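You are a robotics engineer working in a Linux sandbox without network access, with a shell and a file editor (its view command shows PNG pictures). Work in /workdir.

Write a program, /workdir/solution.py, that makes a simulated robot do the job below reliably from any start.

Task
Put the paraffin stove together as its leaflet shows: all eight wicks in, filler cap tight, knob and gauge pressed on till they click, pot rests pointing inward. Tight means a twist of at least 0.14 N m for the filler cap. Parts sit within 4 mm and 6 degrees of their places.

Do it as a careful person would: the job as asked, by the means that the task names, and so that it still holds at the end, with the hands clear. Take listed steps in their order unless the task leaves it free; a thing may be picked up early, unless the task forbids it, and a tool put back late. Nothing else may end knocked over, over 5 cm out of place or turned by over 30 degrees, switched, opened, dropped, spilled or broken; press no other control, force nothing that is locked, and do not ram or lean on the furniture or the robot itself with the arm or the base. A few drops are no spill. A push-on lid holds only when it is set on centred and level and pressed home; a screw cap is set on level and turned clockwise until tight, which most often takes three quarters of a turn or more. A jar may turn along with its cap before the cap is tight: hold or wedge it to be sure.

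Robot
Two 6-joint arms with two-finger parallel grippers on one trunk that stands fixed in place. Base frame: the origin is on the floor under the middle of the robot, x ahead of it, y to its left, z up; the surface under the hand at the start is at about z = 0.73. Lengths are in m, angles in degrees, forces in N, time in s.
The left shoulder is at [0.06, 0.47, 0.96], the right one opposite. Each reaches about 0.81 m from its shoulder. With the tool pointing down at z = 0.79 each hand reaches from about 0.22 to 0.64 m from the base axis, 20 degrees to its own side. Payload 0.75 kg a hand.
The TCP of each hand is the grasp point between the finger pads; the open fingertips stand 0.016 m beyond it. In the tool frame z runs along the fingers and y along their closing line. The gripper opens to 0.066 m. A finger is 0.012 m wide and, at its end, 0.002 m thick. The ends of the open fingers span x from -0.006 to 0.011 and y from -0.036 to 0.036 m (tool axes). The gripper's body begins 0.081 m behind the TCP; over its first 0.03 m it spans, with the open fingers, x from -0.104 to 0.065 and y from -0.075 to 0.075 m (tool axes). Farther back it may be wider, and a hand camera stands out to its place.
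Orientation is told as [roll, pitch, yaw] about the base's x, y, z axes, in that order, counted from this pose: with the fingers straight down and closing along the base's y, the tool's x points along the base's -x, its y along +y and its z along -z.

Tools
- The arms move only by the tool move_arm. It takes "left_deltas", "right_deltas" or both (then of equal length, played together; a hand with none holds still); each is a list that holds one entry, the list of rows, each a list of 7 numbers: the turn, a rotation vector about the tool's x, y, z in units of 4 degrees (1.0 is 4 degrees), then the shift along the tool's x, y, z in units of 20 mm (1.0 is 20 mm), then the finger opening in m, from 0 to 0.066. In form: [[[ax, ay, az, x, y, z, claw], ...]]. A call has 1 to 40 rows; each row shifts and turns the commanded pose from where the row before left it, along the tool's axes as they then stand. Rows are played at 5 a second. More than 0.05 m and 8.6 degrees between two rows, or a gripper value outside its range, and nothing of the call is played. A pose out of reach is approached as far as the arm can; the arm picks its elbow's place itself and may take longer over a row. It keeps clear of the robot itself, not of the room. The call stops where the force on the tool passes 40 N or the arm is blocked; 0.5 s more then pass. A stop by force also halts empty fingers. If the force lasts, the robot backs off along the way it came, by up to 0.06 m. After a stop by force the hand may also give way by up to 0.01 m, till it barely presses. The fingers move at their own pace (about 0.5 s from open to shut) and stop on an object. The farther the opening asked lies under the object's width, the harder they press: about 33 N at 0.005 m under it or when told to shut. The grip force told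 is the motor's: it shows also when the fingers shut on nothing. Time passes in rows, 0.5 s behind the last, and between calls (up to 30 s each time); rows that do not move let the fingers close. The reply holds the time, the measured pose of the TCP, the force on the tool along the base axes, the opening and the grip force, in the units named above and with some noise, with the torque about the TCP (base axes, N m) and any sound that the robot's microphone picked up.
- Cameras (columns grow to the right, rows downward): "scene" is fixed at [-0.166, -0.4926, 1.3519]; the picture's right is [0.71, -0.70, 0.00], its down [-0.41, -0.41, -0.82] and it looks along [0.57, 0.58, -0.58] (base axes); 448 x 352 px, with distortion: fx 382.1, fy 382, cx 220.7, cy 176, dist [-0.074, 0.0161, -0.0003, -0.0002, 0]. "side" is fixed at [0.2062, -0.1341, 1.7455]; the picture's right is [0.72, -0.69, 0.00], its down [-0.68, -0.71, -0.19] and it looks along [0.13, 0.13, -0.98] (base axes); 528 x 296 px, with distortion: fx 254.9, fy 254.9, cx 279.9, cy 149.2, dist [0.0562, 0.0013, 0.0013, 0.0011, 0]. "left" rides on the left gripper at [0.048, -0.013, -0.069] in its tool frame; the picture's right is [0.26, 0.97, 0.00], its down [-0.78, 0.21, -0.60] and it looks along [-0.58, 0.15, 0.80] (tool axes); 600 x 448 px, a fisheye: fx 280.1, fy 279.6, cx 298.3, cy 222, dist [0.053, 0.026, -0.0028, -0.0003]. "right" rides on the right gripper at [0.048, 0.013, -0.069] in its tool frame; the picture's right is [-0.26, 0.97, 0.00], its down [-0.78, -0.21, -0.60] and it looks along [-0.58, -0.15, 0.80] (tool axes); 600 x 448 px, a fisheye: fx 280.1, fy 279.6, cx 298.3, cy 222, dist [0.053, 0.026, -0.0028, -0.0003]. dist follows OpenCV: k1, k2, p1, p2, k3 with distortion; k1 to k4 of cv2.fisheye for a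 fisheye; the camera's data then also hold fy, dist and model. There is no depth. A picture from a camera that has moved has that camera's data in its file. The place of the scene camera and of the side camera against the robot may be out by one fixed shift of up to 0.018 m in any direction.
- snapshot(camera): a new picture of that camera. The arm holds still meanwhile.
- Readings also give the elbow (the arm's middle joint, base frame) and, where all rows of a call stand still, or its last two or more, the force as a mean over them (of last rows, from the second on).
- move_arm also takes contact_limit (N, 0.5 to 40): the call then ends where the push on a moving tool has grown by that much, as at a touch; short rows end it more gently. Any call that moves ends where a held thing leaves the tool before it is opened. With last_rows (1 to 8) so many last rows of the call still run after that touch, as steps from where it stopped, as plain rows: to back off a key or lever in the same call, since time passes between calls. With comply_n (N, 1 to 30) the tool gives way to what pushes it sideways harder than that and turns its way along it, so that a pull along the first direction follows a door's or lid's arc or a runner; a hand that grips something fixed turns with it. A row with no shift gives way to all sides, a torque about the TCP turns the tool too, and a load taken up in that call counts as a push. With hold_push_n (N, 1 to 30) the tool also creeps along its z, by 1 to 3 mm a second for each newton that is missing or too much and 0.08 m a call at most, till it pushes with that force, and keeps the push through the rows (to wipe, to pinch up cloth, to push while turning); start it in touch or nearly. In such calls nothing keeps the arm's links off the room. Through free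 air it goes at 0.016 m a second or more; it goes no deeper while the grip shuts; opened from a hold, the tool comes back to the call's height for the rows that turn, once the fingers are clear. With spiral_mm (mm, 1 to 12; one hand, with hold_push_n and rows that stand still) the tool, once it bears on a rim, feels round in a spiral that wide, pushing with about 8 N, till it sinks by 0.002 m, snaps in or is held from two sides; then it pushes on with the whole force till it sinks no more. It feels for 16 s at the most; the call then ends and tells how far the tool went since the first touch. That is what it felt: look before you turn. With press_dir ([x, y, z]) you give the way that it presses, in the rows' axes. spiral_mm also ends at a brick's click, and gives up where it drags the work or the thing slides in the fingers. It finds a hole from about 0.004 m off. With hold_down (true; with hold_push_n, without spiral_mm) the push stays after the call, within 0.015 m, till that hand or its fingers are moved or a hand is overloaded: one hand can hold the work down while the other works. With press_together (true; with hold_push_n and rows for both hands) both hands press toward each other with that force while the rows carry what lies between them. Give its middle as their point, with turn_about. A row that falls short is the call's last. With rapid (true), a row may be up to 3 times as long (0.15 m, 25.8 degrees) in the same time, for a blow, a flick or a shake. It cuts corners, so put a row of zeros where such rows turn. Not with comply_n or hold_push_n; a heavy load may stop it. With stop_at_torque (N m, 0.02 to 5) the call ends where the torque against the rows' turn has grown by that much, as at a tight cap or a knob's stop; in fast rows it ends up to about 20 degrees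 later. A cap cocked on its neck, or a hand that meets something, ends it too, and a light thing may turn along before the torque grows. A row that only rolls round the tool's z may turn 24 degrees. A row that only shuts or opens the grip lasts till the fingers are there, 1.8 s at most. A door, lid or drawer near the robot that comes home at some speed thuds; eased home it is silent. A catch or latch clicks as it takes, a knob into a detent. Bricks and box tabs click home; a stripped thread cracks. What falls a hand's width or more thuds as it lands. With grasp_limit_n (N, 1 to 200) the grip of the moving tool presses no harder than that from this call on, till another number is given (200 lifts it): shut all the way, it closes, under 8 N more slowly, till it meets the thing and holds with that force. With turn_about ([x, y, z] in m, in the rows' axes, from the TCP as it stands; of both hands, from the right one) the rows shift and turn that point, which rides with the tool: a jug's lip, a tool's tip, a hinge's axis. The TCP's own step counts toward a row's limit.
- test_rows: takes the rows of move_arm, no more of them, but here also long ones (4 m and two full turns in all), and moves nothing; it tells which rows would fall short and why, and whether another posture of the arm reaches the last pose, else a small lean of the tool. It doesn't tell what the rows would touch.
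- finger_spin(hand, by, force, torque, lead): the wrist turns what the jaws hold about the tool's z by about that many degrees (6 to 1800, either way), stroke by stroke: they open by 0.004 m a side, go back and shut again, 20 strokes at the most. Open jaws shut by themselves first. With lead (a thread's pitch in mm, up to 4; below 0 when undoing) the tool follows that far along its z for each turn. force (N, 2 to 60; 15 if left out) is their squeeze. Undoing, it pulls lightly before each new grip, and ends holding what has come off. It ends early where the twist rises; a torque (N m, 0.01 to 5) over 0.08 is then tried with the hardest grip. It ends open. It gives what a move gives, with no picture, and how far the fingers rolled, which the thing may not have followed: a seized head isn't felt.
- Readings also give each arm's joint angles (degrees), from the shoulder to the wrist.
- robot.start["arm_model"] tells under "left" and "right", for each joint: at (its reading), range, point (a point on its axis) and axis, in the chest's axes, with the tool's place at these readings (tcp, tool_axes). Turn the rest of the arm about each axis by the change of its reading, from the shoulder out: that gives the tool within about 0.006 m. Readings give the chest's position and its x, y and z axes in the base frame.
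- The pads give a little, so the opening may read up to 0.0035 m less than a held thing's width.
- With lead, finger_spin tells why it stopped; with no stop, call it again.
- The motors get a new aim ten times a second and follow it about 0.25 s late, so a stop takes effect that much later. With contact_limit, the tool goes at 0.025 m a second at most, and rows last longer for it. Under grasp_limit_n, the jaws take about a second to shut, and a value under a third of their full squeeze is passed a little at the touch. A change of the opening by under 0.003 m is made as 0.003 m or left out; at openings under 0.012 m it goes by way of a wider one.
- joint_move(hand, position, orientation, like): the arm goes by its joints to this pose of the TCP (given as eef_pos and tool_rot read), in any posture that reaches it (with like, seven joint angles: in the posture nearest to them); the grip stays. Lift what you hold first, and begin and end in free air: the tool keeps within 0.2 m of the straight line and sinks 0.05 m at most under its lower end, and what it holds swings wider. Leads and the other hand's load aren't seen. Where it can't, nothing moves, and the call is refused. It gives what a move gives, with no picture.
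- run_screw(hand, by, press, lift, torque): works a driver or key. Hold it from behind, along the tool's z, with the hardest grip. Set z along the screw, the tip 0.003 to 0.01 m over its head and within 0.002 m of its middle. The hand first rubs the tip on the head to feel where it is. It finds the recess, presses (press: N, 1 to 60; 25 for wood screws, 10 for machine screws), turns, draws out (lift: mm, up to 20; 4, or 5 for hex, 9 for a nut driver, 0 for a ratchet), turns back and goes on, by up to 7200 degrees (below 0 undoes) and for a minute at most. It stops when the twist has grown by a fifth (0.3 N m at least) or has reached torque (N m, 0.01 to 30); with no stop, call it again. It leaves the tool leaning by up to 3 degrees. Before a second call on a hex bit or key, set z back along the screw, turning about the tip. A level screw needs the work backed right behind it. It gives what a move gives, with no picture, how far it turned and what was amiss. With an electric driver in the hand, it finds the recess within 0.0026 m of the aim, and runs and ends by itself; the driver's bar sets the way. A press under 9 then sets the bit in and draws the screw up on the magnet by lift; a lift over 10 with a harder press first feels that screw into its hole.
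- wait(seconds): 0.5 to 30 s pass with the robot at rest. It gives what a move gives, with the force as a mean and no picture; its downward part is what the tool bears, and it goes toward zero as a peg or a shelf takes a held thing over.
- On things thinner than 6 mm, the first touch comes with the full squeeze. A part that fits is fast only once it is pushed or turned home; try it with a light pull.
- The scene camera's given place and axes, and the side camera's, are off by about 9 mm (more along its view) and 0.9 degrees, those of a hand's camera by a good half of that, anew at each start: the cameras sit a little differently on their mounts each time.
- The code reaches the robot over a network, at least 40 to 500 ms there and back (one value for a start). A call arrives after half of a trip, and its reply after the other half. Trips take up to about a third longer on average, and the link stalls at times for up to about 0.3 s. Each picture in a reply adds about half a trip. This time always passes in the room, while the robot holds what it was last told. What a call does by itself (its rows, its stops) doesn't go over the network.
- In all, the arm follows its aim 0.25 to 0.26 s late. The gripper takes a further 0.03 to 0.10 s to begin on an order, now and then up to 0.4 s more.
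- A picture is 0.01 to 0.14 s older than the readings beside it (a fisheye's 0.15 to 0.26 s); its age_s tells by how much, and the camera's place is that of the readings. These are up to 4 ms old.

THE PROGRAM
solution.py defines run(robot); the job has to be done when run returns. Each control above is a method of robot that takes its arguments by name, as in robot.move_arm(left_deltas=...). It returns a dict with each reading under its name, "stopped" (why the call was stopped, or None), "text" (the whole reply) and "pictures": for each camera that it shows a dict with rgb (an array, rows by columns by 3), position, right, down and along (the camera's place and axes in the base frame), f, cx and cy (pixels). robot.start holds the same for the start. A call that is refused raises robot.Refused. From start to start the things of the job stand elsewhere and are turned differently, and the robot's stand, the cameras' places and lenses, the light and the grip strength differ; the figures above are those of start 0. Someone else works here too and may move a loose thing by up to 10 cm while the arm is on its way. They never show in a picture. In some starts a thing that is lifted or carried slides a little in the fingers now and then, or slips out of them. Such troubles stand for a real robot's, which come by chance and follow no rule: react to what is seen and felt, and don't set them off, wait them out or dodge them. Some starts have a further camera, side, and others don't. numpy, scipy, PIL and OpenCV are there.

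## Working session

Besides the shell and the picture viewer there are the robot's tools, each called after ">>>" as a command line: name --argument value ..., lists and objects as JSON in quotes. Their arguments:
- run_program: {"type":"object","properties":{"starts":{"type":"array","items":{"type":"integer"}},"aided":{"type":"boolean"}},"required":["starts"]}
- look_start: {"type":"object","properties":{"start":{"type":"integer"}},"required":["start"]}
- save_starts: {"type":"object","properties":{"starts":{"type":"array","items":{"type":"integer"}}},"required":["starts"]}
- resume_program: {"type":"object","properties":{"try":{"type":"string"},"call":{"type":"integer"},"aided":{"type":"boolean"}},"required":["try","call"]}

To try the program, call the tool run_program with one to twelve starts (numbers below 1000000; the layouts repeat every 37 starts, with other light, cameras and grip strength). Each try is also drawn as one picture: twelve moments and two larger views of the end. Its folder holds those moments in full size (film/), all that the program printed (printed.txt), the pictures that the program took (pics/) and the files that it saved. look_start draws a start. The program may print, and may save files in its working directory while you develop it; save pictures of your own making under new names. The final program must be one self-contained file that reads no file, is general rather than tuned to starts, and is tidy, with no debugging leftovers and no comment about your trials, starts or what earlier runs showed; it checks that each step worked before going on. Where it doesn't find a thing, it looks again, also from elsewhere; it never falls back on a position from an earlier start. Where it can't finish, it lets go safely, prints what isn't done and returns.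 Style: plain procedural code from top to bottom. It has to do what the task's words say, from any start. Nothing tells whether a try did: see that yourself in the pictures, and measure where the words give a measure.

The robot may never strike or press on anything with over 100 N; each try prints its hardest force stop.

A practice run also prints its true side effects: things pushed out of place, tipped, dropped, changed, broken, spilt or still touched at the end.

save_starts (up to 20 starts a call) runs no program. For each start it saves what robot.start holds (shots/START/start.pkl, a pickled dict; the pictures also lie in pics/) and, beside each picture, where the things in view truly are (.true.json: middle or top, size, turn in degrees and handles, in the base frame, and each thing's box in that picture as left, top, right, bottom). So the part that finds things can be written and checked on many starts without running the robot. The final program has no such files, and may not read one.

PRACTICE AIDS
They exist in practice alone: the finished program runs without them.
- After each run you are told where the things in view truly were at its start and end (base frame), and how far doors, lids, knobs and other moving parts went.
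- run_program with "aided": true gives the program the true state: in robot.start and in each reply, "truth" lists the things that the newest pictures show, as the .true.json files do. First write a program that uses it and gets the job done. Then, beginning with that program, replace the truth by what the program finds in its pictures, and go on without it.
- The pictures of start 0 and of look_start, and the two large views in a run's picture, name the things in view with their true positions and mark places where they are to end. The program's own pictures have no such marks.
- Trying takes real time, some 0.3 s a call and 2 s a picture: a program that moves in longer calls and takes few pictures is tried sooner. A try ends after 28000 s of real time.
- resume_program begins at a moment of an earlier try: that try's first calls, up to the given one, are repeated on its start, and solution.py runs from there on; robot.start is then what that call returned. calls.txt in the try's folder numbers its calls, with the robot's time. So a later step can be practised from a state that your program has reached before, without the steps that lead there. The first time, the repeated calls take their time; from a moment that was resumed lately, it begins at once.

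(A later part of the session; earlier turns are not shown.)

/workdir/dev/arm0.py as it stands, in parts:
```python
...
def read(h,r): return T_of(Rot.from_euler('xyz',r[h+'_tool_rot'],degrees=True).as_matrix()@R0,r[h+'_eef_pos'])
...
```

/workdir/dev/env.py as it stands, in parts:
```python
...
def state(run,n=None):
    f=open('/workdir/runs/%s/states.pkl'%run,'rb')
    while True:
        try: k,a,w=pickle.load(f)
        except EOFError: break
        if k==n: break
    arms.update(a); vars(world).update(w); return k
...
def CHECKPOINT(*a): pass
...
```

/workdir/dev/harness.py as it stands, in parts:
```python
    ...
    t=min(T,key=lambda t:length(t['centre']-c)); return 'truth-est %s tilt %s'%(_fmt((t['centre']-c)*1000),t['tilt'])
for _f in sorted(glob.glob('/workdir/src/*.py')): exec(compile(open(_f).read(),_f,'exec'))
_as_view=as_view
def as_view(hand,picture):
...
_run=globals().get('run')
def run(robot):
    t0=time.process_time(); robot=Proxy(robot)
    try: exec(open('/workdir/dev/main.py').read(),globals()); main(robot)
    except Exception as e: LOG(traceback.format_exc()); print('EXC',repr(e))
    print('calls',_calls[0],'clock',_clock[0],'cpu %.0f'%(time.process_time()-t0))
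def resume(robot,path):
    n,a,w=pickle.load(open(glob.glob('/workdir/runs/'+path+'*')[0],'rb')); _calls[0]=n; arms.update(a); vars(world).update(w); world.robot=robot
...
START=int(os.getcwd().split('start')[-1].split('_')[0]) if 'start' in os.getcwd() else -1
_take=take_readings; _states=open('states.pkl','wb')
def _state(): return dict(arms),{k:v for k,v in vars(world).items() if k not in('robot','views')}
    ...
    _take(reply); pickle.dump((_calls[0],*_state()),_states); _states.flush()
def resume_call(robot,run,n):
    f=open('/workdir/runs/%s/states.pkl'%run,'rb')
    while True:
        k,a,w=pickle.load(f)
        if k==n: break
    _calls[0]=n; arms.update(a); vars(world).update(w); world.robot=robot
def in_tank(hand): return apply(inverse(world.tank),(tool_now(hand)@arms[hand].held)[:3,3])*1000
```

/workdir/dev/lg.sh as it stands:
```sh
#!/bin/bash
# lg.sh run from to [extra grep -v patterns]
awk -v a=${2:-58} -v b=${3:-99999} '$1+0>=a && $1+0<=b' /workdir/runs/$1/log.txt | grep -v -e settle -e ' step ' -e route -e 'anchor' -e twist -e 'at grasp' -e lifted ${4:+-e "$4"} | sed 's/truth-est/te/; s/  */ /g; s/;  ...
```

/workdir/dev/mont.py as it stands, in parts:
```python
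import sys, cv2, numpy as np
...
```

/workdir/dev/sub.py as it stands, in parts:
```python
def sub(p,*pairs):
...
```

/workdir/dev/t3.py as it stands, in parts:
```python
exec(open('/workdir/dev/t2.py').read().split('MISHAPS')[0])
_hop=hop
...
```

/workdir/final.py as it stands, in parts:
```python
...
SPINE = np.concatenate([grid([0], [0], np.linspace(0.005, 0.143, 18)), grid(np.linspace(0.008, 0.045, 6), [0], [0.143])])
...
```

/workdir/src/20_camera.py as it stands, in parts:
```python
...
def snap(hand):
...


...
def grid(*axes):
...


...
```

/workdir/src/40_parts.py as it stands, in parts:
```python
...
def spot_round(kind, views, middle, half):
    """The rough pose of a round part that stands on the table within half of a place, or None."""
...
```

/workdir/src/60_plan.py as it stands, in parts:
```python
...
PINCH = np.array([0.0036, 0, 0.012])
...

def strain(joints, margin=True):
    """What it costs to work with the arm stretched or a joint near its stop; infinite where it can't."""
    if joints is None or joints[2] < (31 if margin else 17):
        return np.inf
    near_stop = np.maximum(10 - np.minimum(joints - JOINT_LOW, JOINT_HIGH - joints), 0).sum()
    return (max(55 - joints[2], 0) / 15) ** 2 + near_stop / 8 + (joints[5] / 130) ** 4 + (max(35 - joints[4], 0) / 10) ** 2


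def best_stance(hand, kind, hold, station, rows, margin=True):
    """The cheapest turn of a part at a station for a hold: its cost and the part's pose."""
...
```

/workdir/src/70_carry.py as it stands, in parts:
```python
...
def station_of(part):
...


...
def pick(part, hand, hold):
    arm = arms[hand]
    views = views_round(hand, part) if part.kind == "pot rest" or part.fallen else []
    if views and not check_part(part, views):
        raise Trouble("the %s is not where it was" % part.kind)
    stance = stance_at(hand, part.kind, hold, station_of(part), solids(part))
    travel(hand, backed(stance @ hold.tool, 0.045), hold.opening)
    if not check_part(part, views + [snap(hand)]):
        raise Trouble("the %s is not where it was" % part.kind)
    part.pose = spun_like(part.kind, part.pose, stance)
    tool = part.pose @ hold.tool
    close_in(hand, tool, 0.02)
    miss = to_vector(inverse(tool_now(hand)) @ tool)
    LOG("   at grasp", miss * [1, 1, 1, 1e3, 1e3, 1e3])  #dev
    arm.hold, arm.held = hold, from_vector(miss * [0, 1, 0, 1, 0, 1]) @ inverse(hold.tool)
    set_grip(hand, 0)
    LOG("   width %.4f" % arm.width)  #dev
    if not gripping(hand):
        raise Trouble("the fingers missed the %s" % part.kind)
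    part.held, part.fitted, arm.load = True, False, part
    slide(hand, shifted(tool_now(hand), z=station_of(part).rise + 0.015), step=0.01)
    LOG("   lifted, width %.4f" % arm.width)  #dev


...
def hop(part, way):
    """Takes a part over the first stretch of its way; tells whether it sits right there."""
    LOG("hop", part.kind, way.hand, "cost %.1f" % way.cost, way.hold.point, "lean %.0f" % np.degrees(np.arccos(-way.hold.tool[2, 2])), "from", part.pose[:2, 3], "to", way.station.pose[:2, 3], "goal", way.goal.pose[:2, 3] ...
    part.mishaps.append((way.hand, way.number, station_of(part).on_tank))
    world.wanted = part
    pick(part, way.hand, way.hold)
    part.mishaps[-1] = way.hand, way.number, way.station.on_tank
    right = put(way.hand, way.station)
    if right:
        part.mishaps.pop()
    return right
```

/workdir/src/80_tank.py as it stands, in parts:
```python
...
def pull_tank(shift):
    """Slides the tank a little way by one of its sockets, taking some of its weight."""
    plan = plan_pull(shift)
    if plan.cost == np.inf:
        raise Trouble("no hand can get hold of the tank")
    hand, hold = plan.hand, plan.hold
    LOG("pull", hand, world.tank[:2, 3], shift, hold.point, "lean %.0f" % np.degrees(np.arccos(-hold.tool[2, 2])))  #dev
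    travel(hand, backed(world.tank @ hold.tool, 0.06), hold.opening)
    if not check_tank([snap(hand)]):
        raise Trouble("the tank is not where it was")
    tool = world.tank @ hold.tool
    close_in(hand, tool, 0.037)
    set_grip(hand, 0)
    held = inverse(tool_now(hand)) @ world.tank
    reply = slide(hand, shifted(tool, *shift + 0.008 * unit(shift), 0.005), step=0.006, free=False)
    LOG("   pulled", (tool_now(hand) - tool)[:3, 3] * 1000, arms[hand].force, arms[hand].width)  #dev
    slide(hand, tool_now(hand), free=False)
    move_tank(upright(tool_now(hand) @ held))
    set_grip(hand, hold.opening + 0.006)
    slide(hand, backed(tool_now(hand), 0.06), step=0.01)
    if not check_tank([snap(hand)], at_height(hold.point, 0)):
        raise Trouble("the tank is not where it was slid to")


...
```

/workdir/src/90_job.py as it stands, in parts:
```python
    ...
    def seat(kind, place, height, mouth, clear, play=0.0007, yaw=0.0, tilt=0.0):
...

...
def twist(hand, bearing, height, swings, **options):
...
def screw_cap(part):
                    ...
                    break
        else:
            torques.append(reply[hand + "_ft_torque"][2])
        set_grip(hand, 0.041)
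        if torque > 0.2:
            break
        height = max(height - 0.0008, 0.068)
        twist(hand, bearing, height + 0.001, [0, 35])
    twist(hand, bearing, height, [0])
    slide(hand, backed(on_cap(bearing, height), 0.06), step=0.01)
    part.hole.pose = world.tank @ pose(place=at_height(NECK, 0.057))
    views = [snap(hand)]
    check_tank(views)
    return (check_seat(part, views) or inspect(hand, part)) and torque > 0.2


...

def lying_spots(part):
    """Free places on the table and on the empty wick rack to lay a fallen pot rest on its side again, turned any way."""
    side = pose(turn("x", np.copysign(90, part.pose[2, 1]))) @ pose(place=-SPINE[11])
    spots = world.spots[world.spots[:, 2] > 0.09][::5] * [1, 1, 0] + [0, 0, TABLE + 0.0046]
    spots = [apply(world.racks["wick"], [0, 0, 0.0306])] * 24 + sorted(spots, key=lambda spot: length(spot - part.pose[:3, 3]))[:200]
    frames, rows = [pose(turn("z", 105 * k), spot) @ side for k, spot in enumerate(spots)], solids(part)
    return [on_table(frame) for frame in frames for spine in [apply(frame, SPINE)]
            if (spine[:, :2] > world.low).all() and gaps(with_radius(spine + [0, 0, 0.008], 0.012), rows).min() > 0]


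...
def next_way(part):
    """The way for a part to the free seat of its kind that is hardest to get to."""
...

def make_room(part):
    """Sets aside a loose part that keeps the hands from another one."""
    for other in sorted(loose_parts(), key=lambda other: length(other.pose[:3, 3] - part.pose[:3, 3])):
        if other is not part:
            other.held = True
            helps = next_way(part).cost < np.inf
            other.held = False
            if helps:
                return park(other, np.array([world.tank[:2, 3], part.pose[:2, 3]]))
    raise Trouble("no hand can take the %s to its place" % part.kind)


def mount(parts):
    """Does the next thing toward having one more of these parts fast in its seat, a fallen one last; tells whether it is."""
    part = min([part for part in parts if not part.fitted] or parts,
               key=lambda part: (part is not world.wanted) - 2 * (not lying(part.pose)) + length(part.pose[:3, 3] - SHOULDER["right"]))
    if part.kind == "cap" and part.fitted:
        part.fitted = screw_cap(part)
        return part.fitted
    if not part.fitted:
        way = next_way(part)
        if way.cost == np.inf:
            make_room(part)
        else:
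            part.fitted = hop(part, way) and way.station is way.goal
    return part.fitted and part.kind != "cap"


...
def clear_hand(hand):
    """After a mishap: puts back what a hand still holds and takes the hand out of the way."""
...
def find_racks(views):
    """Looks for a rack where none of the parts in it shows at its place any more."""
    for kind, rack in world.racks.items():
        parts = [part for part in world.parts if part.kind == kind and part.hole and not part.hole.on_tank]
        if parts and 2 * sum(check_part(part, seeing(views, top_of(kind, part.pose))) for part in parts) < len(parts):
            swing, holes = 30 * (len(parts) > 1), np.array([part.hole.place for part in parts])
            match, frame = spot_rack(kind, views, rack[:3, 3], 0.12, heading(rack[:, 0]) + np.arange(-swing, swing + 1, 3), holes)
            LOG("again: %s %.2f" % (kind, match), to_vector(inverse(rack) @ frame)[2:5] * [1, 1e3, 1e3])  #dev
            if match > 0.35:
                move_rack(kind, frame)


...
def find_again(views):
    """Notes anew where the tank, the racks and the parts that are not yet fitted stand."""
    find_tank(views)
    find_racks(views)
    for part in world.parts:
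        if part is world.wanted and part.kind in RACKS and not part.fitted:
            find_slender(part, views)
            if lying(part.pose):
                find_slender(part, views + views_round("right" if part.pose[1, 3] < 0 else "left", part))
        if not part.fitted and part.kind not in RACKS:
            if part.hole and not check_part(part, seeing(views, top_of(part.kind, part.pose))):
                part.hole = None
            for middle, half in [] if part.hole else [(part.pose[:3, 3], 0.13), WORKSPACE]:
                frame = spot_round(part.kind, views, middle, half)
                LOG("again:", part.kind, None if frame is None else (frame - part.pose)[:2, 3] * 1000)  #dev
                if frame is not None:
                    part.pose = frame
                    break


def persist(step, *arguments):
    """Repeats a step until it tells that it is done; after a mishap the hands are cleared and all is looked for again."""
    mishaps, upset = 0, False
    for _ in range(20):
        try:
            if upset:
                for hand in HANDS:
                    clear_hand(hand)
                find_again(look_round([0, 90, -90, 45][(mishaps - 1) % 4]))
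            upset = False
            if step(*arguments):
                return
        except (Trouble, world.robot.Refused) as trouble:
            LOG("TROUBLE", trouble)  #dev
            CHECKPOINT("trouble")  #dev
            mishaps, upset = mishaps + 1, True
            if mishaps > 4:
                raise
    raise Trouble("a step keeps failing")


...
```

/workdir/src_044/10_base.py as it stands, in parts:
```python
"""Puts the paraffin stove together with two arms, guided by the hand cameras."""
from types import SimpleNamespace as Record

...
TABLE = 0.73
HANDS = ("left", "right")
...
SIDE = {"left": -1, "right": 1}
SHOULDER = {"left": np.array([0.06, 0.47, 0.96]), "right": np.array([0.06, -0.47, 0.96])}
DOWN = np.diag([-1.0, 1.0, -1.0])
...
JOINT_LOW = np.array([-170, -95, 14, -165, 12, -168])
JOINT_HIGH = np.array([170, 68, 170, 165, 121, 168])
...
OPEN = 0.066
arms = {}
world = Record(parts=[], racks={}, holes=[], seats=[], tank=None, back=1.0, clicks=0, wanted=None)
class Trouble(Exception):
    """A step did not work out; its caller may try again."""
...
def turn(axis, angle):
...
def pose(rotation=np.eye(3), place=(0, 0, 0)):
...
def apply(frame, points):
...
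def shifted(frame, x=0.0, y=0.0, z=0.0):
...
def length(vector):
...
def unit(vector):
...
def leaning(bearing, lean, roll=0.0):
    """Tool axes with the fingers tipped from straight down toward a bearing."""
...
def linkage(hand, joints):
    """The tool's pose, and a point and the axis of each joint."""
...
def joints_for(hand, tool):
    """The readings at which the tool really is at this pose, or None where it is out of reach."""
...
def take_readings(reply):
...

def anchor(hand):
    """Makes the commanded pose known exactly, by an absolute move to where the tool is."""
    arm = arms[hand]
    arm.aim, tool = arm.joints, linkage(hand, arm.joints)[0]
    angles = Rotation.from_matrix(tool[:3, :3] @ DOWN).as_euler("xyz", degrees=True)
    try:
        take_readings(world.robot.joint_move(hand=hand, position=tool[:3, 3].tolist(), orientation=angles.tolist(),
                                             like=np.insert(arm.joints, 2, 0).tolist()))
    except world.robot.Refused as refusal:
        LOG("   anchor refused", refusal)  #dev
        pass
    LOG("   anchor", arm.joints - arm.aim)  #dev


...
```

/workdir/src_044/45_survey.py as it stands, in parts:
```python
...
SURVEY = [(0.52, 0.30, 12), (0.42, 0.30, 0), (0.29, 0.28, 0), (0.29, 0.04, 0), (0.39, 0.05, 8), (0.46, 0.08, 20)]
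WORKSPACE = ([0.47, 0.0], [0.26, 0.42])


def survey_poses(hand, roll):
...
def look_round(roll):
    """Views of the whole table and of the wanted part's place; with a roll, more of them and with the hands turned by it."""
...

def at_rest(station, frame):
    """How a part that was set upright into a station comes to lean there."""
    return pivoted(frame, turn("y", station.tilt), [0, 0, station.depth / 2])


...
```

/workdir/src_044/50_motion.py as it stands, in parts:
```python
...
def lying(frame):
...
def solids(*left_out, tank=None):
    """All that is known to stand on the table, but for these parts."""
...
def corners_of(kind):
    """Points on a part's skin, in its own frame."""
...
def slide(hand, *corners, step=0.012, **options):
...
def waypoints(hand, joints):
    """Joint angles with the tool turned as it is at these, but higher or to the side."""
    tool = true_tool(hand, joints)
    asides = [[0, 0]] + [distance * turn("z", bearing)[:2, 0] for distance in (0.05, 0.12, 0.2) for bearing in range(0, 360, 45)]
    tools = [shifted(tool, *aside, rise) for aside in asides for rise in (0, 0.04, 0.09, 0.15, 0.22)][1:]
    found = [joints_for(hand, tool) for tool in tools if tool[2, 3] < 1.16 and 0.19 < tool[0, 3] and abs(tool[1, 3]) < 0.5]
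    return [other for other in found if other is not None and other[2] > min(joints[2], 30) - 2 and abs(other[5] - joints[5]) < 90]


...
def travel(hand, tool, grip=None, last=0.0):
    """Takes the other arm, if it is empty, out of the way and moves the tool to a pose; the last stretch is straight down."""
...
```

View /workdir/runs/045_start48/film.png

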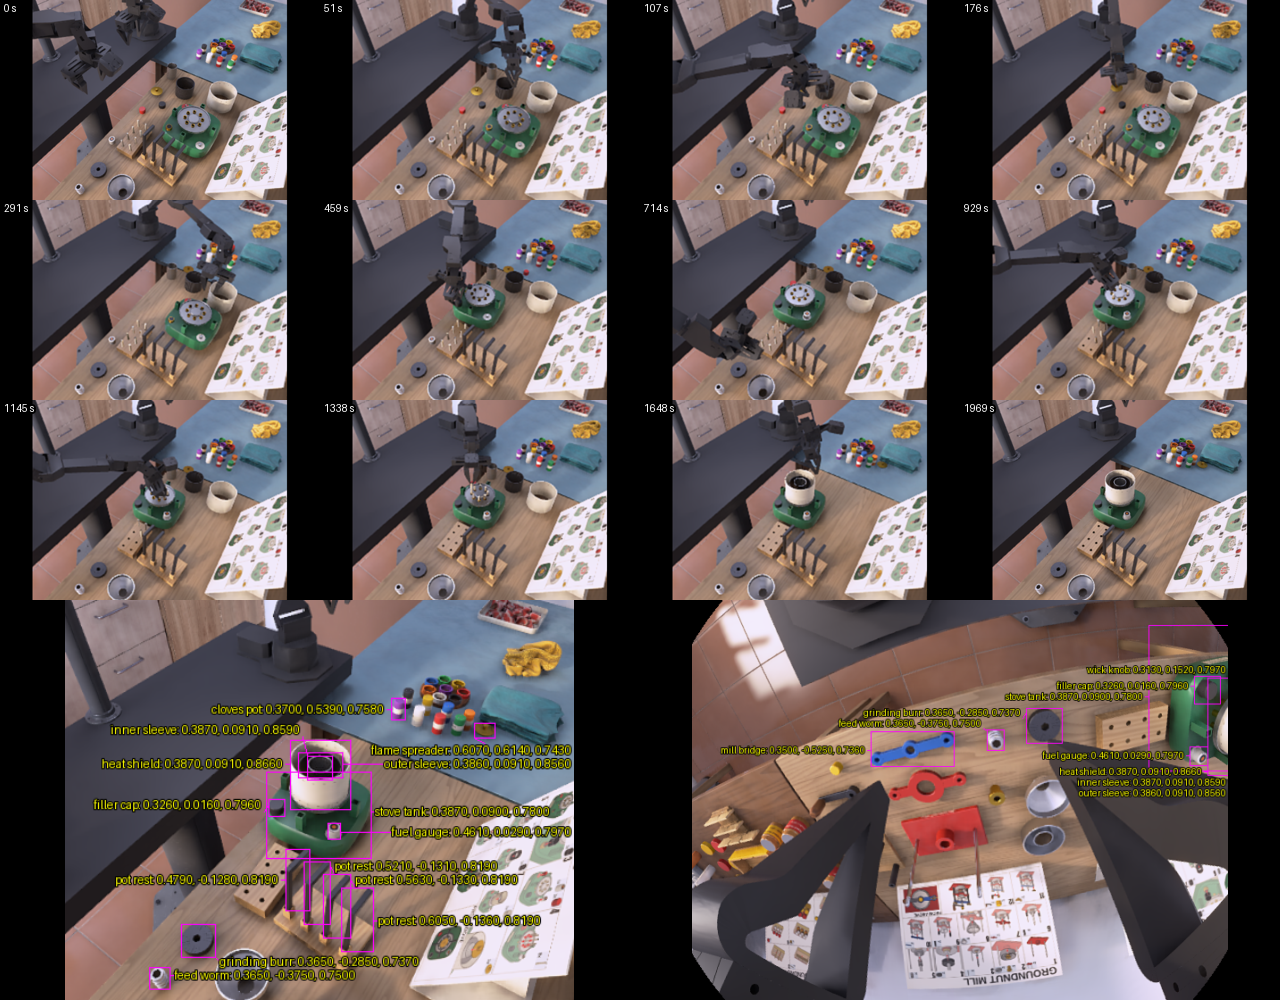

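```bash
cd /workdir; cp -r src src_045; cat > /tmp/e1.py <<'E'
import sys; sys.path.insert(0,'/workdir/dev')
from sub import sub
sub('10_base.py',
'''def anchor(hand):
    """Makes the commanded pose known exactly, by an absolute move to where the tool is."""
    arm = arms[hand]
    arm.aim, tool = arm.joints, linkage(hand, arm.joints)[0]
    angles = Rotation.from_matrix(tool[:3, :3] @ DOWN).as_euler("xyz", degrees=True)
    try:
        take_readings(world.robot.joint_move(hand=hand, position=tool[:3, 3].tolist(), orientation=angles.tolist(),
                                             like=np.insert(arm.joints, 2, 0).tolist()))
    except world.robot.Refused as refusal:
        LOG("   anchor refused", refusal)  #dev
        pass
    LOG("   anchor", arm.joints - arm.aim)  #dev
''',
'''def anchor(hand, aim=None):
    """Makes the commanded pose known exactly, by an absolute move to these joint angles or to where the tool is."""
    arm = arms[hand]
    arm.aim = arm.joints if aim is None else aim
    tool = linkage(hand, arm.aim)[0]
    angles = Rotation.from_matrix(tool[:3, :3] @ DOWN).as_euler("xyz", degrees=True)
    before = arm.joints  #dev
    with suppress(world.robot.Refused):
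        take_readings(world.robot.joint_move(hand=hand, position=tool[:3, 3].tolist(), orientation=angles.tolist(),
                                             like=np.insert(arm.aim, 2, 0).tolist()))
    LOG("   anchor", hand, arm.joints - before if arm.joints is not before else "refused")  #dev
''',
'from types import SimpleNamespace as Record','from contextlib import suppress\nfrom types import SimpleNamespace as Record')
sub('50_motion.py',
'''    found = [joints_for(hand, tool) for tool in tools if tool[2, 3] < 1.16 and 0.19 < tool[0, 3] and abs(tool[1, 3]) < 0.5]
''','''    widest = max(abs(tool[1, 3]) + 0.01, 0.5)
    found = [joints_for(hand, tool) for tool in tools if tool[2, 3] < 1.16 and 0.19 < tool[0, 3] and abs(tool[1, 3]) < widest]
''')
sub('60_plan.py',
'''    near_stop = np.maximum(10 - np.minimum(joints - JOINT_LOW, JOINT_HIGH - joints), 0).sum()
    return (max(55 - joints[2], 0) / 15) ** 2 + near_stop / 8 + (joints[5] / 130) ** 4 + (max(35 - joints[4], 0) / 10) ** 2
''','''    near_stop = np.maximum(10 - np.minimum(joints - JOINT_LOW, JOINT_HIGH - joints), 0)
    return ((max(55 - joints[2], 0) / 15) ** 2 + near_stop.sum() / 8 + 5 * max(near_stop.max() - 8.5, 0) + (joints[5] / 130) ** 4
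            + (max(35 - joints[4], 0) / 10) ** 2)
''',
'''def strain(joints''','''def rough_holds(part):
    """Holds from above anywhere on a fallen pot rest, which serve only to move it."""
    members = ([pose(place=(0, 0, height)) for height in (0.012, 0.04, 0.08, 0.113)]
               + [pose(turn("y", 90), (out, 0, 0.143)) for out in (0.025, 0.04)])
    tools = [member @ pose(axes, 0.003 * unit(axes[:, 2] * [-1, -1, 0]) - axes @ PINCH) for member in members
             for way in grid(range(0, 360, 90), range(15, 166, 15), [0, 180]) for axes in [leaning(*way)]]
    return [Record(tool=tool, width=0.0095, opening=0.021, cost=2 * (1 + down) + 10 * length(apply(tool, PINCH) - SPINE[12]))
            for tool in tools for down in [(part.pose @ tool)[2, 2]] if down < -0.4]


def strain(joints''')
sub('70_carry.py',
'''    arm.hold, arm.held = hold, from_vector''','''    if length(miss[3:]) > 0.008:
        raise Trouble("the fingers did not get to the %s" % part.kind)
    arm.hold, arm.held = hold, from_vector''',
'way.hold.point, "lean %.0f" % np.degrees(np.arccos(-way.hold.tool[2, 2])), "from"','apply(way.hold.tool, PINCH), "lean %.0f" % np.degrees(np.arccos(-way.hold.tool[2, 2])), "from"')
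sub('80_tank.py','    reply = slide(hand, shifted(tool, *shift','    slide(hand, shifted(tool, *shift')
sub('90_job.py',
'''    twist(hand, bearing, height, [0])
''','''    anchor(hand, arms[hand].aim)
    twist(hand, bearing, height, [0])
''',
'''def lying_spots(part):
    """Free places on the table and on the empty wick rack to lay a fallen pot rest on its side again, turned any way."""
    side = pose(turn("x", np.copysign(90, part.pose[2, 1]))) @ pose(place=-SPINE[11])
    spots = world.spots[world.spots[:, 2] > 0.09][::5] * [1, 1, 0] + [0, 0, TABLE + 0.0046]
    spots = [apply(world.racks["wick"], [0, 0, 0.0306])] * 24 + sorted(spots, key=lambda spot: length(spot - part.pose[:3, 3]))[:200]
    frames, rows = [pose(turn("z", 105 * k), spot) @ side for k, spot in enumerate(spots)], solids(part)
''','''def lying_spots(part, flat=True):
    """Free places on the table and on the empty wick rack to lay a fallen pot rest again: flat or as it leans, turned any way."""
    side = pose(turn("x", np.copysign(90, part.pose[2, 1])) if flat else part.pose[:3, :3]) @ pose(place=-SPINE[11])
    side = shifted(side, z=-apply(side, corners_of(part.kind))[:, 2].min())
    spots = world.spots[world.spots[:, 2] > 0.09][::5] * [1, 1, 0] + [0, 0, TABLE]
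    spots = [apply(world.racks["wick"], [0, 0, 0.026])] * 24 * flat + sorted(spots, key=lambda spot: length(spot - part.pose[:3, 3]))[:200]
    frames, rows = [pose(turn("z", 105 * k), spot) @ side for k, spot in enumerate(spots)], solids(part)
''',
'''def mount(parts):''','''def drag(part):
    """Takes a fallen pot rest wherever a hand gets at it and lays it down at a handier place."""
    def cost(hand, hold, station, margin):
        return best_stance(hand, part.kind, hold, station, rows, margin)[0]

    rows, stations = solids(part), lying_spots(part) + lying_spots(part, False)
    ways = [Record(cost=cost(hand, hold, station_of(part), False) + hold.cost + 3 * part.mishaps.count((hand, -number, False)),
                   hand=hand, hold=hold, number=-number) for hand in HANDS for number, hold in enumerate(rough_holds(part), 1)]
    for way in sorted([way for way in ways if way.cost < np.inf], key=lambda way: way.cost)[:12]:
        costs = [cost(way.hand, way.hold, station, True) + 10 * length(apply(station.pose, SPINE[11])[:2] - SHOULDER[way.hand][:2])
                 + 3 * (1 - abs(station.pose[2, 1])) + 3 * (length(apply(station.pose - part.pose, SPINE)).max() < 0.05) for station in stations]
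        if min(costs, default=np.inf) < np.inf:
            way.goal = way.station = stations[np.argmin(costs)]
            if not hop(part, way):
                raise Trouble("the pot rest does not lie as it was laid")
            return
    raise Trouble("no hand gets at the fallen pot rest")


def mount(parts):''',
'''            make_room(part)
''','''            (drag if lying(part.pose) else make_room)(part)
''',
'''            for middle, half in [] if part.hole else [(part.pose[:3, 3], 0.13), WORKSPACE]:
                frame = spot_round(part.kind, views, middle, half)
''','''            for middle, half in [] if part.hole else [(part.pose[:3, 3], 0.13), WORKSPACE] + [TABLE_TOP] * (part is world.wanted):
                frame = spot_round(part.kind, views + (look_aside() if half is TABLE_TOP[1] else []), middle, half)
''',
'''    for _ in range(20):
        try:
            if upset:
                for hand in HANDS:
                    clear_hand(hand)
                find_again(look_round([0, 90, -90, 45][(mishaps - 1) % 4]))
            upset = False
''','''    for _ in range(30):
        try:
            if upset:
                for hand in HANDS:
                    clear_hand(hand)
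                find_again(look_round([0, 90, -90, 45][(mishaps - 1) % 4]))
            upset = False
            for hand, arm in arms.items():
                anchor(hand, arm.aim)
''','if mishaps > 4:','if mishaps > 7:')
sub('45_survey.py',
'''WORKSPACE = ([0.47, 0.0], [0.26, 0.42])
''','''WORKSPACE = ([0.47, 0.0], [0.26, 0.42])
TABLE_TOP = ([0.5, 0.0], [0.3, 0.85])
''',
'''def at_rest(''','''def look_aside():
    """Views of the table to the left and to the right of the stove's parts."""
    views = []
    for hand in HANDS:
        for x, y, lean in ((0.3, 0.52, 0), (0.42, 0.5, 0), (0.52, 0.52, 15), (0.45, 0.64, 8), (0.3, 0.64, 0)):
            travel(hand, pose(leaning(0, lean), [x, -SIDE[hand] * y, 1.06]), OPEN)
            views.append(snap(hand))
    return views


def at_rest(''')
E
python3 /tmp/e1.py; python3 dev/build.py; cat dev/t3.py; grep -n "^ *73[0-9]\|^ *78[0-9]" runs/045_start48/log.txt | cut -c1-140 | tail -12; ls runs/045_start48/ck runs/045_start52/ck | tr '\n' ' '
```

```text
2140 lines []
exec(open('/workdir/dev/t2.py').read().split('MISHAPS')[0])
_hop=hop
def hop(part,way):
    print(' %s%.0f/%d%s'%(way.hand[0],way.cost,np.degrees(np.arccos(-way.hold.tool[2,2])),'' if way.station is way.goal else '>' if way.station.depth else '_'),end='') if LOUD else None
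    s=way.station; st=best_stance(way.hand,part.kind,way.hold,s,solids(part))[1]; part.pose=st if st is not None else s.pose; part.hole=s if s.depth else None
    return True
world.robot=Record(Refused=Trouble)
import copy,io,contextlib
for s in map(int,sys.argv[1:]):
    a,w=pickle.load(open(f'/workdir/dev/worlds/{s}.pkl','rb')); arms.update(a); vars(world).update(w)
    LOUD=False
    with contextlib.redirect_stdout(io.StringIO()):
        lay_out_seats(); persist(bring_tank)
    for kind in dict.fromkeys(seat.kind for seat in world.seats):
        if kind!='pot rest':
            for part,seat in zip([p for p in world.parts if p.kind==kind],[x for x in world.seats if x.kind==kind]): part.pose=seat.pose; part.hole=seat; part.fitted=True
    world.parts[:]=[p for p in world.parts if p.kind!='pot rest']+[p for p in world.parts if p.kind=='pot rest'][:1]
    base=pickle.dumps({k:v for k,v in vars(world).items() if k!='robot'}); LOUD=True
    for trial in range(4):
        vars(world).update(pickle.loads(base))
        part=[p for p in world.parts if p.kind=='pot rest'][0]
        while True:
            c=part.pose[:2,3]*(u:=rng.uniform(0,1))+(1-u)*world.tank[:2,3]+rng.normal(0,0.07,2)
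            fr=pose(turn('z',rng.uniform(0,360)),(*c,TABLE))@[pose(axes, (0, 0, 0.0046)) for axes in (turn('x', -90), turn('x', 90), turn('y', 71.8))][rng.integers(3)]@pose(place=(0,0,-0.08*0))
            if gaps(with_radius(apply(fr,SPINE),0.005),solids(part)).min()>0.003: break
        part.pose=fr; part.hole=None; t0=time.time()
        print(s,c,end='')
        try:
            for k in range(6):
                if mount([part]): break
        except Trouble as e: print(' !!!',e,end='')
        print(' (%.0fs)'%(time.time()-t0),flush=True)
584: 738 TROUBLE the left arm was stopped: stopped in row 16 (left hand): the held thing left the tool; the commanded pose is now the measur
585: 739    anchor [ 0.001  0.06   0.012 -0.007  0.028  0.002]
597: 780    settle 0 [-1.  -0.2 -0.5]
598: 781    at grasp [-0.442 -0.16  -0.055 -0.769  0.555  0.077]
599: 782    width 0.0124
600: 783    lifted, width 0.0124
601: 783    route 3 legs 148 tried cost 0.41
602: 784    !!  STOP stopped in row 15 (left hand): the held thing left the tool; the commanded pose is now the measured one
603: 785    anchor [-0.019  0.127  0.011  0.043  0.073 -0.073]
604: 785 TROUBLE the left arm was stopped: stopped in row 15 (left hand): the held thing left the tool; the commanded pose is now the measur
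605: 786    anchor [ 0.003  0.106  0.003 -0.08   0.007 -0.007]
606: 788    anchor [ 0.    -0.002  0.021  0.    -0.018  0.001]
runs/045_start48/ck: 0057_surveyed.pkl 0158_cap.pkl 0239_gauge.pkl 0279_knob.pkl 0313_wick.pkl 0359_wick.pkl 0390_wick.pkl 0473_wick.pkl 0512_wick.pkl 0550_wick.pkl 0582_wick.pkl 0623_wick.pkl 0662_inner_sleeve.pkl 0684_outer_sleeve.pkl 0709_heat_shield.pkl 0730_flame_spreader.pkl 0738_trouble.pkl 0785_trouble.pkl 0840_trouble.pkl 0897_trouble.pkl 0954_trouble.pkl  runs/045_start52/ck: 0098_surveyed.pkl 0176_cap.pkl 0254_gauge.pkl 0289_knob.pkl 0324_wick.pkl 0358_wick.pkl 0392_wick.pkl 0425_wick.pkl 0458_wick.pkl 0494_wick.pkl 0526_wick.pkl 0563_wick.pkl 0602_inner_sleeve.pkl 0610_trouble.pkl 0672_outer_sleeve.pkl 0696_heat_shield.pkl 0719_flame_spreader.pkl 0746_pot_rest.pkl 0849_pot_rest.pkl 0952_pot_rest.pkl 1068_pot_rest.pkl 1082_trouble.pkl 1116_trouble.pkl 1164_trouble.pkl 1212_trouble.pkl 1262_trouble.pkl 
```

```bash
cd /workdir; cat > dev/t10.py <<'E'
exec(open('/workdir/dev/env.py').read())
state('045_start52',1116); part=world.wanted; print(part.pose, world.back)
def hop(part,way):
    print(way.hand,way.cost,apply(way.hold.tool,PINCH),(part.pose@way.hold.tool)[:3,2],'\n',way.station.pose); part.pose=way.station.pose; return True
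t0=time.time(); print(len(rough_holds(part))); drag(part); print(time.time()-t0)
w=next_way(part); print(w.cost,w.hand,w.station.depth,time.time()-t0)
E
python3 dev/t10.py
```

```text
[[-0.24  0.38  0.89  0.64]
 [ 0.97  0.11  0.21 -0.11]
 [-0.02  0.92 -0.39  0.79]
 [ 0.    0.    0.    1.  ]] 0.8296685746697811
100
right 2.3649826601842103 [0.   0.   0.01] [ 0.58  0.13 -0.8 ] 
 [[ 0.5  -0.    0.87  0.37]
 [ 0.87  0.   -0.5  -0.11]
 [ 0.    1.    0.    0.76]
 [ 0.    0.    0.    1.  ]]
0.23861432075500488
6.892385795727028 right 0.039 0.5336756706237793
```

```bash
cd /workdir; cp dev/main.py dev/main_all.py; cat > dev/main_res.py <<'E'
# resumes at a "trouble" checkpoint named in dev/res.txt (start -> checkpoint)
_ck=dict(l.split() for l in open('/workdir/dev/res.txt'))[str(START)]
def set_up_arms(robot): resume(robot,_ck)
_first=['trouble' in glob.glob('/workdir/runs/'+_ck+'*')[0]]
def _step(parts):
    if _first[0]: _first[0]=False; raise Trouble("resumed")
    return mount(parts)
def assemble():
    for kind in dict.fromkeys(seat.kind for seat in world.seats):
        parts=[part for part in world.parts if part.kind==kind]
        while not all(p.fitted for p in parts): CHECKPOINT(kind); persist(_step,parts)
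def main(robot): _run(robot)
E
cp dev/main_res.py dev/main.py; printf "52 045_start52/ck/1082\n48 045_start48/ck/0785\n" > dev/res.txt; sed -n '1080,1084p' runs/045_start52/calls.txt | cut -c1-100; head -3 runs/045_start52/calls.txt | cut -c1-100
```

```text
1080 2117.5 s move_arm
1081 2120.3 s move_arm
1082 2121.1 s joint_move
1083 2121.9 s joint_move
1084 2122.6 s joint_move
1 0.8 s joint_move
2 1.6 s joint_move
3 4.9 s move_arm
```

>>> resume_program --try "045_start52" --call 1082 --aided true

```text
start 52: the program ran to its end; ended at 2376 s after 118 calls; force stops 0; side effects: none; picture: runs/046_start52/film.png
truly, at the start (base frame, m): stove tank middle [0.605, 0.085, 0.78], turned -90.0 degrees; stove wick middle [0.437, -0.101, 0.767], turned -8.0 degrees; stove wick middle [0.473, -0.106, 0.767], turned -8.0 degrees; stove wick middle [0.432, -0.136, 0.767], turned -8.0 degrees; stove wick middle [0.468, -0.142, 0.767], turned -8.0 degrees; stove wick middle [0.427, -0.172, 0.767], turned -8.0 degrees; stove wick middle [0.462, -0.177, 0.767], turned -8.0 degrees; stove wick middle [0.422, -0.208, 0.767], turned -8.0 degrees; stove wick middle [0.457, -0.213, 0.767], turned -8.0 degrees; inner sleeve middle [0.397, 0.303, 0.767], turned 17.0 degrees; outer sleeve middle [0.489, 0.304, 0.764], turned 90.0 degrees; heat shield middle [0.742, 0.376, 0.774], turned -53.0 degrees; flame spreader middle [0.408, 0.097, 0.743], turned -73.0 degrees; pot rest middle [0.536, -0.096, 0.819], turned -84.0 degrees; pot rest middle [0.577, -0.092, 0.819], turned -84.0 degrees; pot rest middle [0.619, -0.088, 0.819], turned -84.0 degrees
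truly, at the end (base frame, m): stove tank middle [0.441, 0.091, 0.78], turned -81.0 degrees; stove wick middle [0.408, 0.099, 0.817], turned -34.0 degrees; stove wick middle [0.449, 0.124, 0.817], turned -37.0 degrees; stove wick middle [0.423, 0.119, 0.817], turned 48.0 degrees; inner sleeve middle [0.44, 0.09, 0.859], turned -43.0 degrees; outer sleeve middle [0.441, 0.091, 0.856], turned 98.0 degrees; heat shield middle [0.441, 0.092, 0.866], turned -120.0 degrees; flame spreader middle [0.44, 0.091, 0.9], turned -128.0 degrees; pot rest middle [0.5, 0.1, 0.859], turned 9.0 degrees; pot rest middle [0.432, 0.151, 0.86], turned 99.0 degrees; pot rest middle [0.382, 0.081, 0.859], turned -171.0 degrees; pot rest middle [0.45, 0.031, 0.86], turned -81.0 degrees; filler cap middle [0.384, 0.013, 0.796], turned -63.0 degrees; wick knob middle [0.364, 0.148, 0.797], turned 91.0 degrees; fuel gauge middle [0.518, 0.034, 0.797], turned -154.0 degrees; feed worm middle [0.415, -0.375, 0.75], turned -90.0 degrees
The stove is put together.
calls 1200 clock 2375.6 cpu 90
```

>>> resume_program --try "045_start48" --call 785 --aided true

```text
start 48: the program ran to its end; ended at 2564 s after 449 calls; force stops 0; side effects: none; picture: runs/047_start48/film.png
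truly, at the start (base frame, m): stove tank middle [0.568, 0.052, 0.78], turned -91.0 degrees; stove wick middle [0.379, -0.057, 0.767], turned 3.0 degrees; stove wick middle [0.415, -0.055, 0.767], turned 3.0 degrees; stove wick middle [0.381, -0.093, 0.767], turned 3.0 degrees; stove wick middle [0.417, -0.091, 0.767], turned 3.0 degrees; stove wick middle [0.382, -0.129, 0.767], turned 3.0 degrees; stove wick middle [0.418, -0.127, 0.767], turned 3.0 degrees; stove wick middle [0.384, -0.165, 0.767], turned 3.0 degrees; stove wick middle [0.42, -0.163, 0.767], turned 3.0 degrees; inner sleeve middle [0.321, 0.31, 0.767], turned 40.0 degrees; outer sleeve middle [0.435, 0.24, 0.764], turned 3.0 degrees; heat shield middle [0.606, 0.274, 0.774], turned -20.0 degrees; flame spreader middle [0.32, 0.17, 0.743], turned 3.0 degrees; pot rest middle [0.479, -0.128, 0.819], turned -94.0 degrees; pot rest middle [0.521, -0.131, 0.819], turned -94.0 degrees; pot rest middle [0.563, -0.133, 0.819], turned -94.0 degrees
truly, at the end (base frame, m): stove tank middle [0.387, 0.09, 0.78], turned -85.0 degrees; stove wick middle [0.403, 0.06, 0.817], turned 19.0 degrees; stove wick middle [0.397, 0.123, 0.817], turned 4.0 degrees; inner sleeve middle [0.387, 0.091, 0.859], turned 30.0 degrees; outer sleeve middle [0.386, 0.091, 0.856], turned -21.0 degrees; heat shield middle [0.387, 0.091, 0.866], turned -75.0 degrees; flame spreader middle [0.386, 0.091, 0.9], turned 76.0 degrees; pot rest middle [0.381, 0.15, 0.859], turned 95.0 degrees; pot rest middle [0.447, 0.096, 0.86], turned 5.0 degrees; pot rest middle [0.327, 0.085, 0.859], turned -175.0 degrees; pot rest middle [0.393, 0.031, 0.859], turned -85.0 degrees; filler cap middle [0.326, 0.016, 0.796], turned 48.0 degrees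; wick knob middle [0.313, 0.152, 0.797], turned -91.0 degrees; fuel gauge middle [0.461, 0.029, 0.797], turned 112.0 degrees; feed worm middle [0.365, -0.375, 0.75], turned -90.0 degrees; cloves pot middle [0.37, 0.539, 0.758], turned -90.0 degrees
The stove is put together.
calls 1234 clock 2564.4 cpu 62
```

```bash
cd /workdir; grep anchor runs/046_start52/log.txt | cut -c1-100 | head -20; dev/lg.sh 046_start52 1082 1200 | grep -v "part pot" | head -30; dev/lg.sh 047_start48 785 900 | grep -v "part pot" | head -40
```

```text
1083    anchor left [ 0.21  -0.04  -0.165  0.018  0.514  0.226]
1084    anchor right [-0.035 -0.029  0.062  0.175 -0.058 -0.209]
1085    anchor left [ 0.     0.002 -0.021  0.     0.018  0.001]
1086    anchor right [ 0.054  0.498 -0.154  0.156  0.23   0.032]
1119    anchor left [-0.047 -0.177  0.035 -0.037  0.05  -0.05 ]
1120    anchor right [-0.012 -0.08   0.139  0.012 -0.158 -0.02 ]
1146    anchor left [ 0.011 -0.069  0.043 -0.037 -0.067  0.005]
1147    anchor right [ 0.009 -0.018  0.01   0.     0.01   0.006]
1194    anchor left [ 0.011 -0.011 -0.05   0.     0.061  0.012]
1195    anchor right [ 0.009  0.522 -0.121  0.256  0.076 -0.189]
1197    anchor left [ 0.    -0.002  0.021 -0.    -0.018 -0.   ]
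1198    anchor right [ 0.045 -0.012  0.027 -0.005 -0.013 -0.155]
1199    anchor left [-0.028  0.042 -0.006  0.037  0.058 -0.023]
1200    anchor right [ 0.    -0.005  0.041 -0.    -0.037 -0.   ]
1084 TROUBLE resumed
1118 tank 0.60/851 [-0.112 0.295 0.175 -0.216]
1118 again: pot rest 0.27 [ 0. 173.5 158.7]
1118 seat pot rest 0.18/106 [ 1.9 -1.7 0.9 14.5 -1.1 0.4] te [45. 52.6 -1.5] tilt 1
1118 again: pot rest [ 0.644 -0.111 0.79 ] [ 0.896 0.212 -0.39 ] False
1118 seat pot rest 0.18/106 [ 1.9 -1.7 0.9 14.5 -1.1 0.4] te [45. 52.6 -1.5] tilt 1
1118 again: pot rest [ 0.644 -0.111 0.79 ] [ 0.896 0.212 -0.389] False
1120 hop pot rest right cost 2.3 [0. 0.003 0.012] lean 150 from [ 0.644 -0.111] to [ 0.37 -0.107] goal [ 0.37 -0.107]
1125 width 0.0091
1133 load pot rest 0.48/65 [ 9. 0. -0. -0. -12.1 -1.1] te [-61.7 204.2 101.5] tilt 1
1137 lowered in 2 [-0.117 0.786 -0.554] mouth 0.0 [ 0.3 -0.9 0.8]
1147 hop pot rest right cost 8.4 [0. 0.003 0.113] lean 90 from [ 0.367 -0.108] to [0.457 0.011] goal [0.457 0.011]
1158 width 0.0091
1160 watch 36 0.27
1168 load pot rest 0.70/112 [-1.8 -0. -0. 0.1 -4.7 -7.6] te [ 44.6 65.9 -56.5] tilt 1
1168 tank 0.69/113 [ 0.472 -0.337 -0.469 0.468]
1184 lowered in 14 [1.1 0.2 0.8] mouth 39.0 [-1.9 -4.5 2.4]
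1193 tank 0.63/400 [-0.686 0.765 0.452 0.645]
1193 seat pot rest 0.73/266 [ 0.1 -0. 0.4 -0.5 -0.6 -1.4] te [45.9 67.2 0.7] tilt 1
 787 TROUBLE resumed
 819 tank 0.57/1174 [ 0.047 -0.192 0.192 0.438]
 819 again: flame spreader None
 819 again: flame spreader None
 841 again: flame spreader [217.9 388.3]
 843 hop flame spreader left cost 4.7 [0. 0. 0.02] lean 10 from [0.604 0.614] to [0.387 0.092] goal [0.387 0.092]
 850 part flame spreader 0.93/109 [ 0.6 -1.1 -0. 1.4 0.8 -0.7] te [ 1.9 -0.6 0.7] tilt 0
 852 part flame spreader 0.91/139 [ 0.214 0.646 -0. -0.18 0.203 0.243] te [ 1.9 -0.8 0.5] tilt 0
 855 width 0.0124
 860 load flame spreader 0.96/25 [-0.6 0.1 0. -0.3 -0. -1. ] te [-0.4 -1.2 1.6] tilt 1
 860 tank 0.60/137 [ 0.488 -0.014 0.131 0.015]
 870 lowered in 8 [-0.719 0.815 -0.321] mouth 9.3 [-2.2 2.4 0.7]
 873 tank 0.64/185 [ 0.154 -0.036 -0.167 -0.204]
 873 seat flame spreader 1.00/38 [-0.5 -0.2 -0. -1.1 0. -0.6] te [-0. -1.8 0.6] tilt 0
 875 hop pot rest right cost 10.9 [0.002 0. 0.134] lean 40 from [ 0.478 -0.152] to [0.303 0.083] goal [0.378 0.175]
 888 width 0.0092
 890 watch 24 0.14
 898 load pot rest 0.70/148 [-0. -0.6 -0. 0.9 -0. -1. ] te [ 0.5 -1.1 0.9] tilt 1
 898 tank 0.59/630 [-0.281 0.093 -0.002 0.358]
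```

```bash
cd /workdir; cp solution.py dev/stub.py; python3 - <<'E'
import sys; sys.path.insert(0,'/workdir/dev')
from sub import sub
sub('90_job.py','part.kind == kind and part.hole and not part.hole.on_tank]','part.kind == kind and part.hole and not part.hole.on_tank and not part.fallen]')
E
cat > dev/build_dev.py <<'E'
# a self-contained solution.py that still writes the logs
import glob
h=open('/workdir/dev/harness.py').read().split('def resume(robot,path)')
src=''.join(open(f).read() for f in sorted(glob.glob('/workdir/src/*.py')))
s=h[0].replace("sys.path.insert(0,'/workdir/dev')\n","").replace("for _f in sorted(glob.glob('/workdir/src/*.py')): exec(compile(open(_f).read(),_f,'exec'))\n",src+'\n')
s=s.replace("exec(open('/workdir/dev/main.py').read(),globals()); main(robot)","_run(robot)")
s+=h[1][h[1].index('_take=take_readings'):h[1].index('def resume_call')]+h[1][h[1].index('def in_tank'):]
assert '/workdir' not in s; compile(s,'s','exec'); open('/workdir/solution.py','w').write(s)
E
python3 dev/build_dev.py; tail -12 solution.py; cp dev/main_all.py dev/main.py; df -h /workdir | tail -1
```

```text
        return call
_run=globals().get('run')
def run(robot):
    t0=time.process_time(); robot=Proxy(robot)
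    try: _run(robot)
    except Exception as e: LOG(traceback.format_exc()); print('EXC',repr(e))
    print('calls',_calls[0],'clock',_clock[0],'cpu %.0f'%(time.process_time()-t0))
_take=take_readings; _states=open('states.pkl','wb')
def _state(): return dict(arms),{k:v for k,v in vars(world).items() if k not in('robot','views')}
def take_readings(reply):
    _take(reply); pickle.dump((_calls[0],*_state()),_states); _states.flush()
def in_tank(hand): return apply(inverse(world.tank),(tool_now(hand)@arms[hand].held)[:3,3])*1000
/dev/vda        252G   19G   63G  23% /
```

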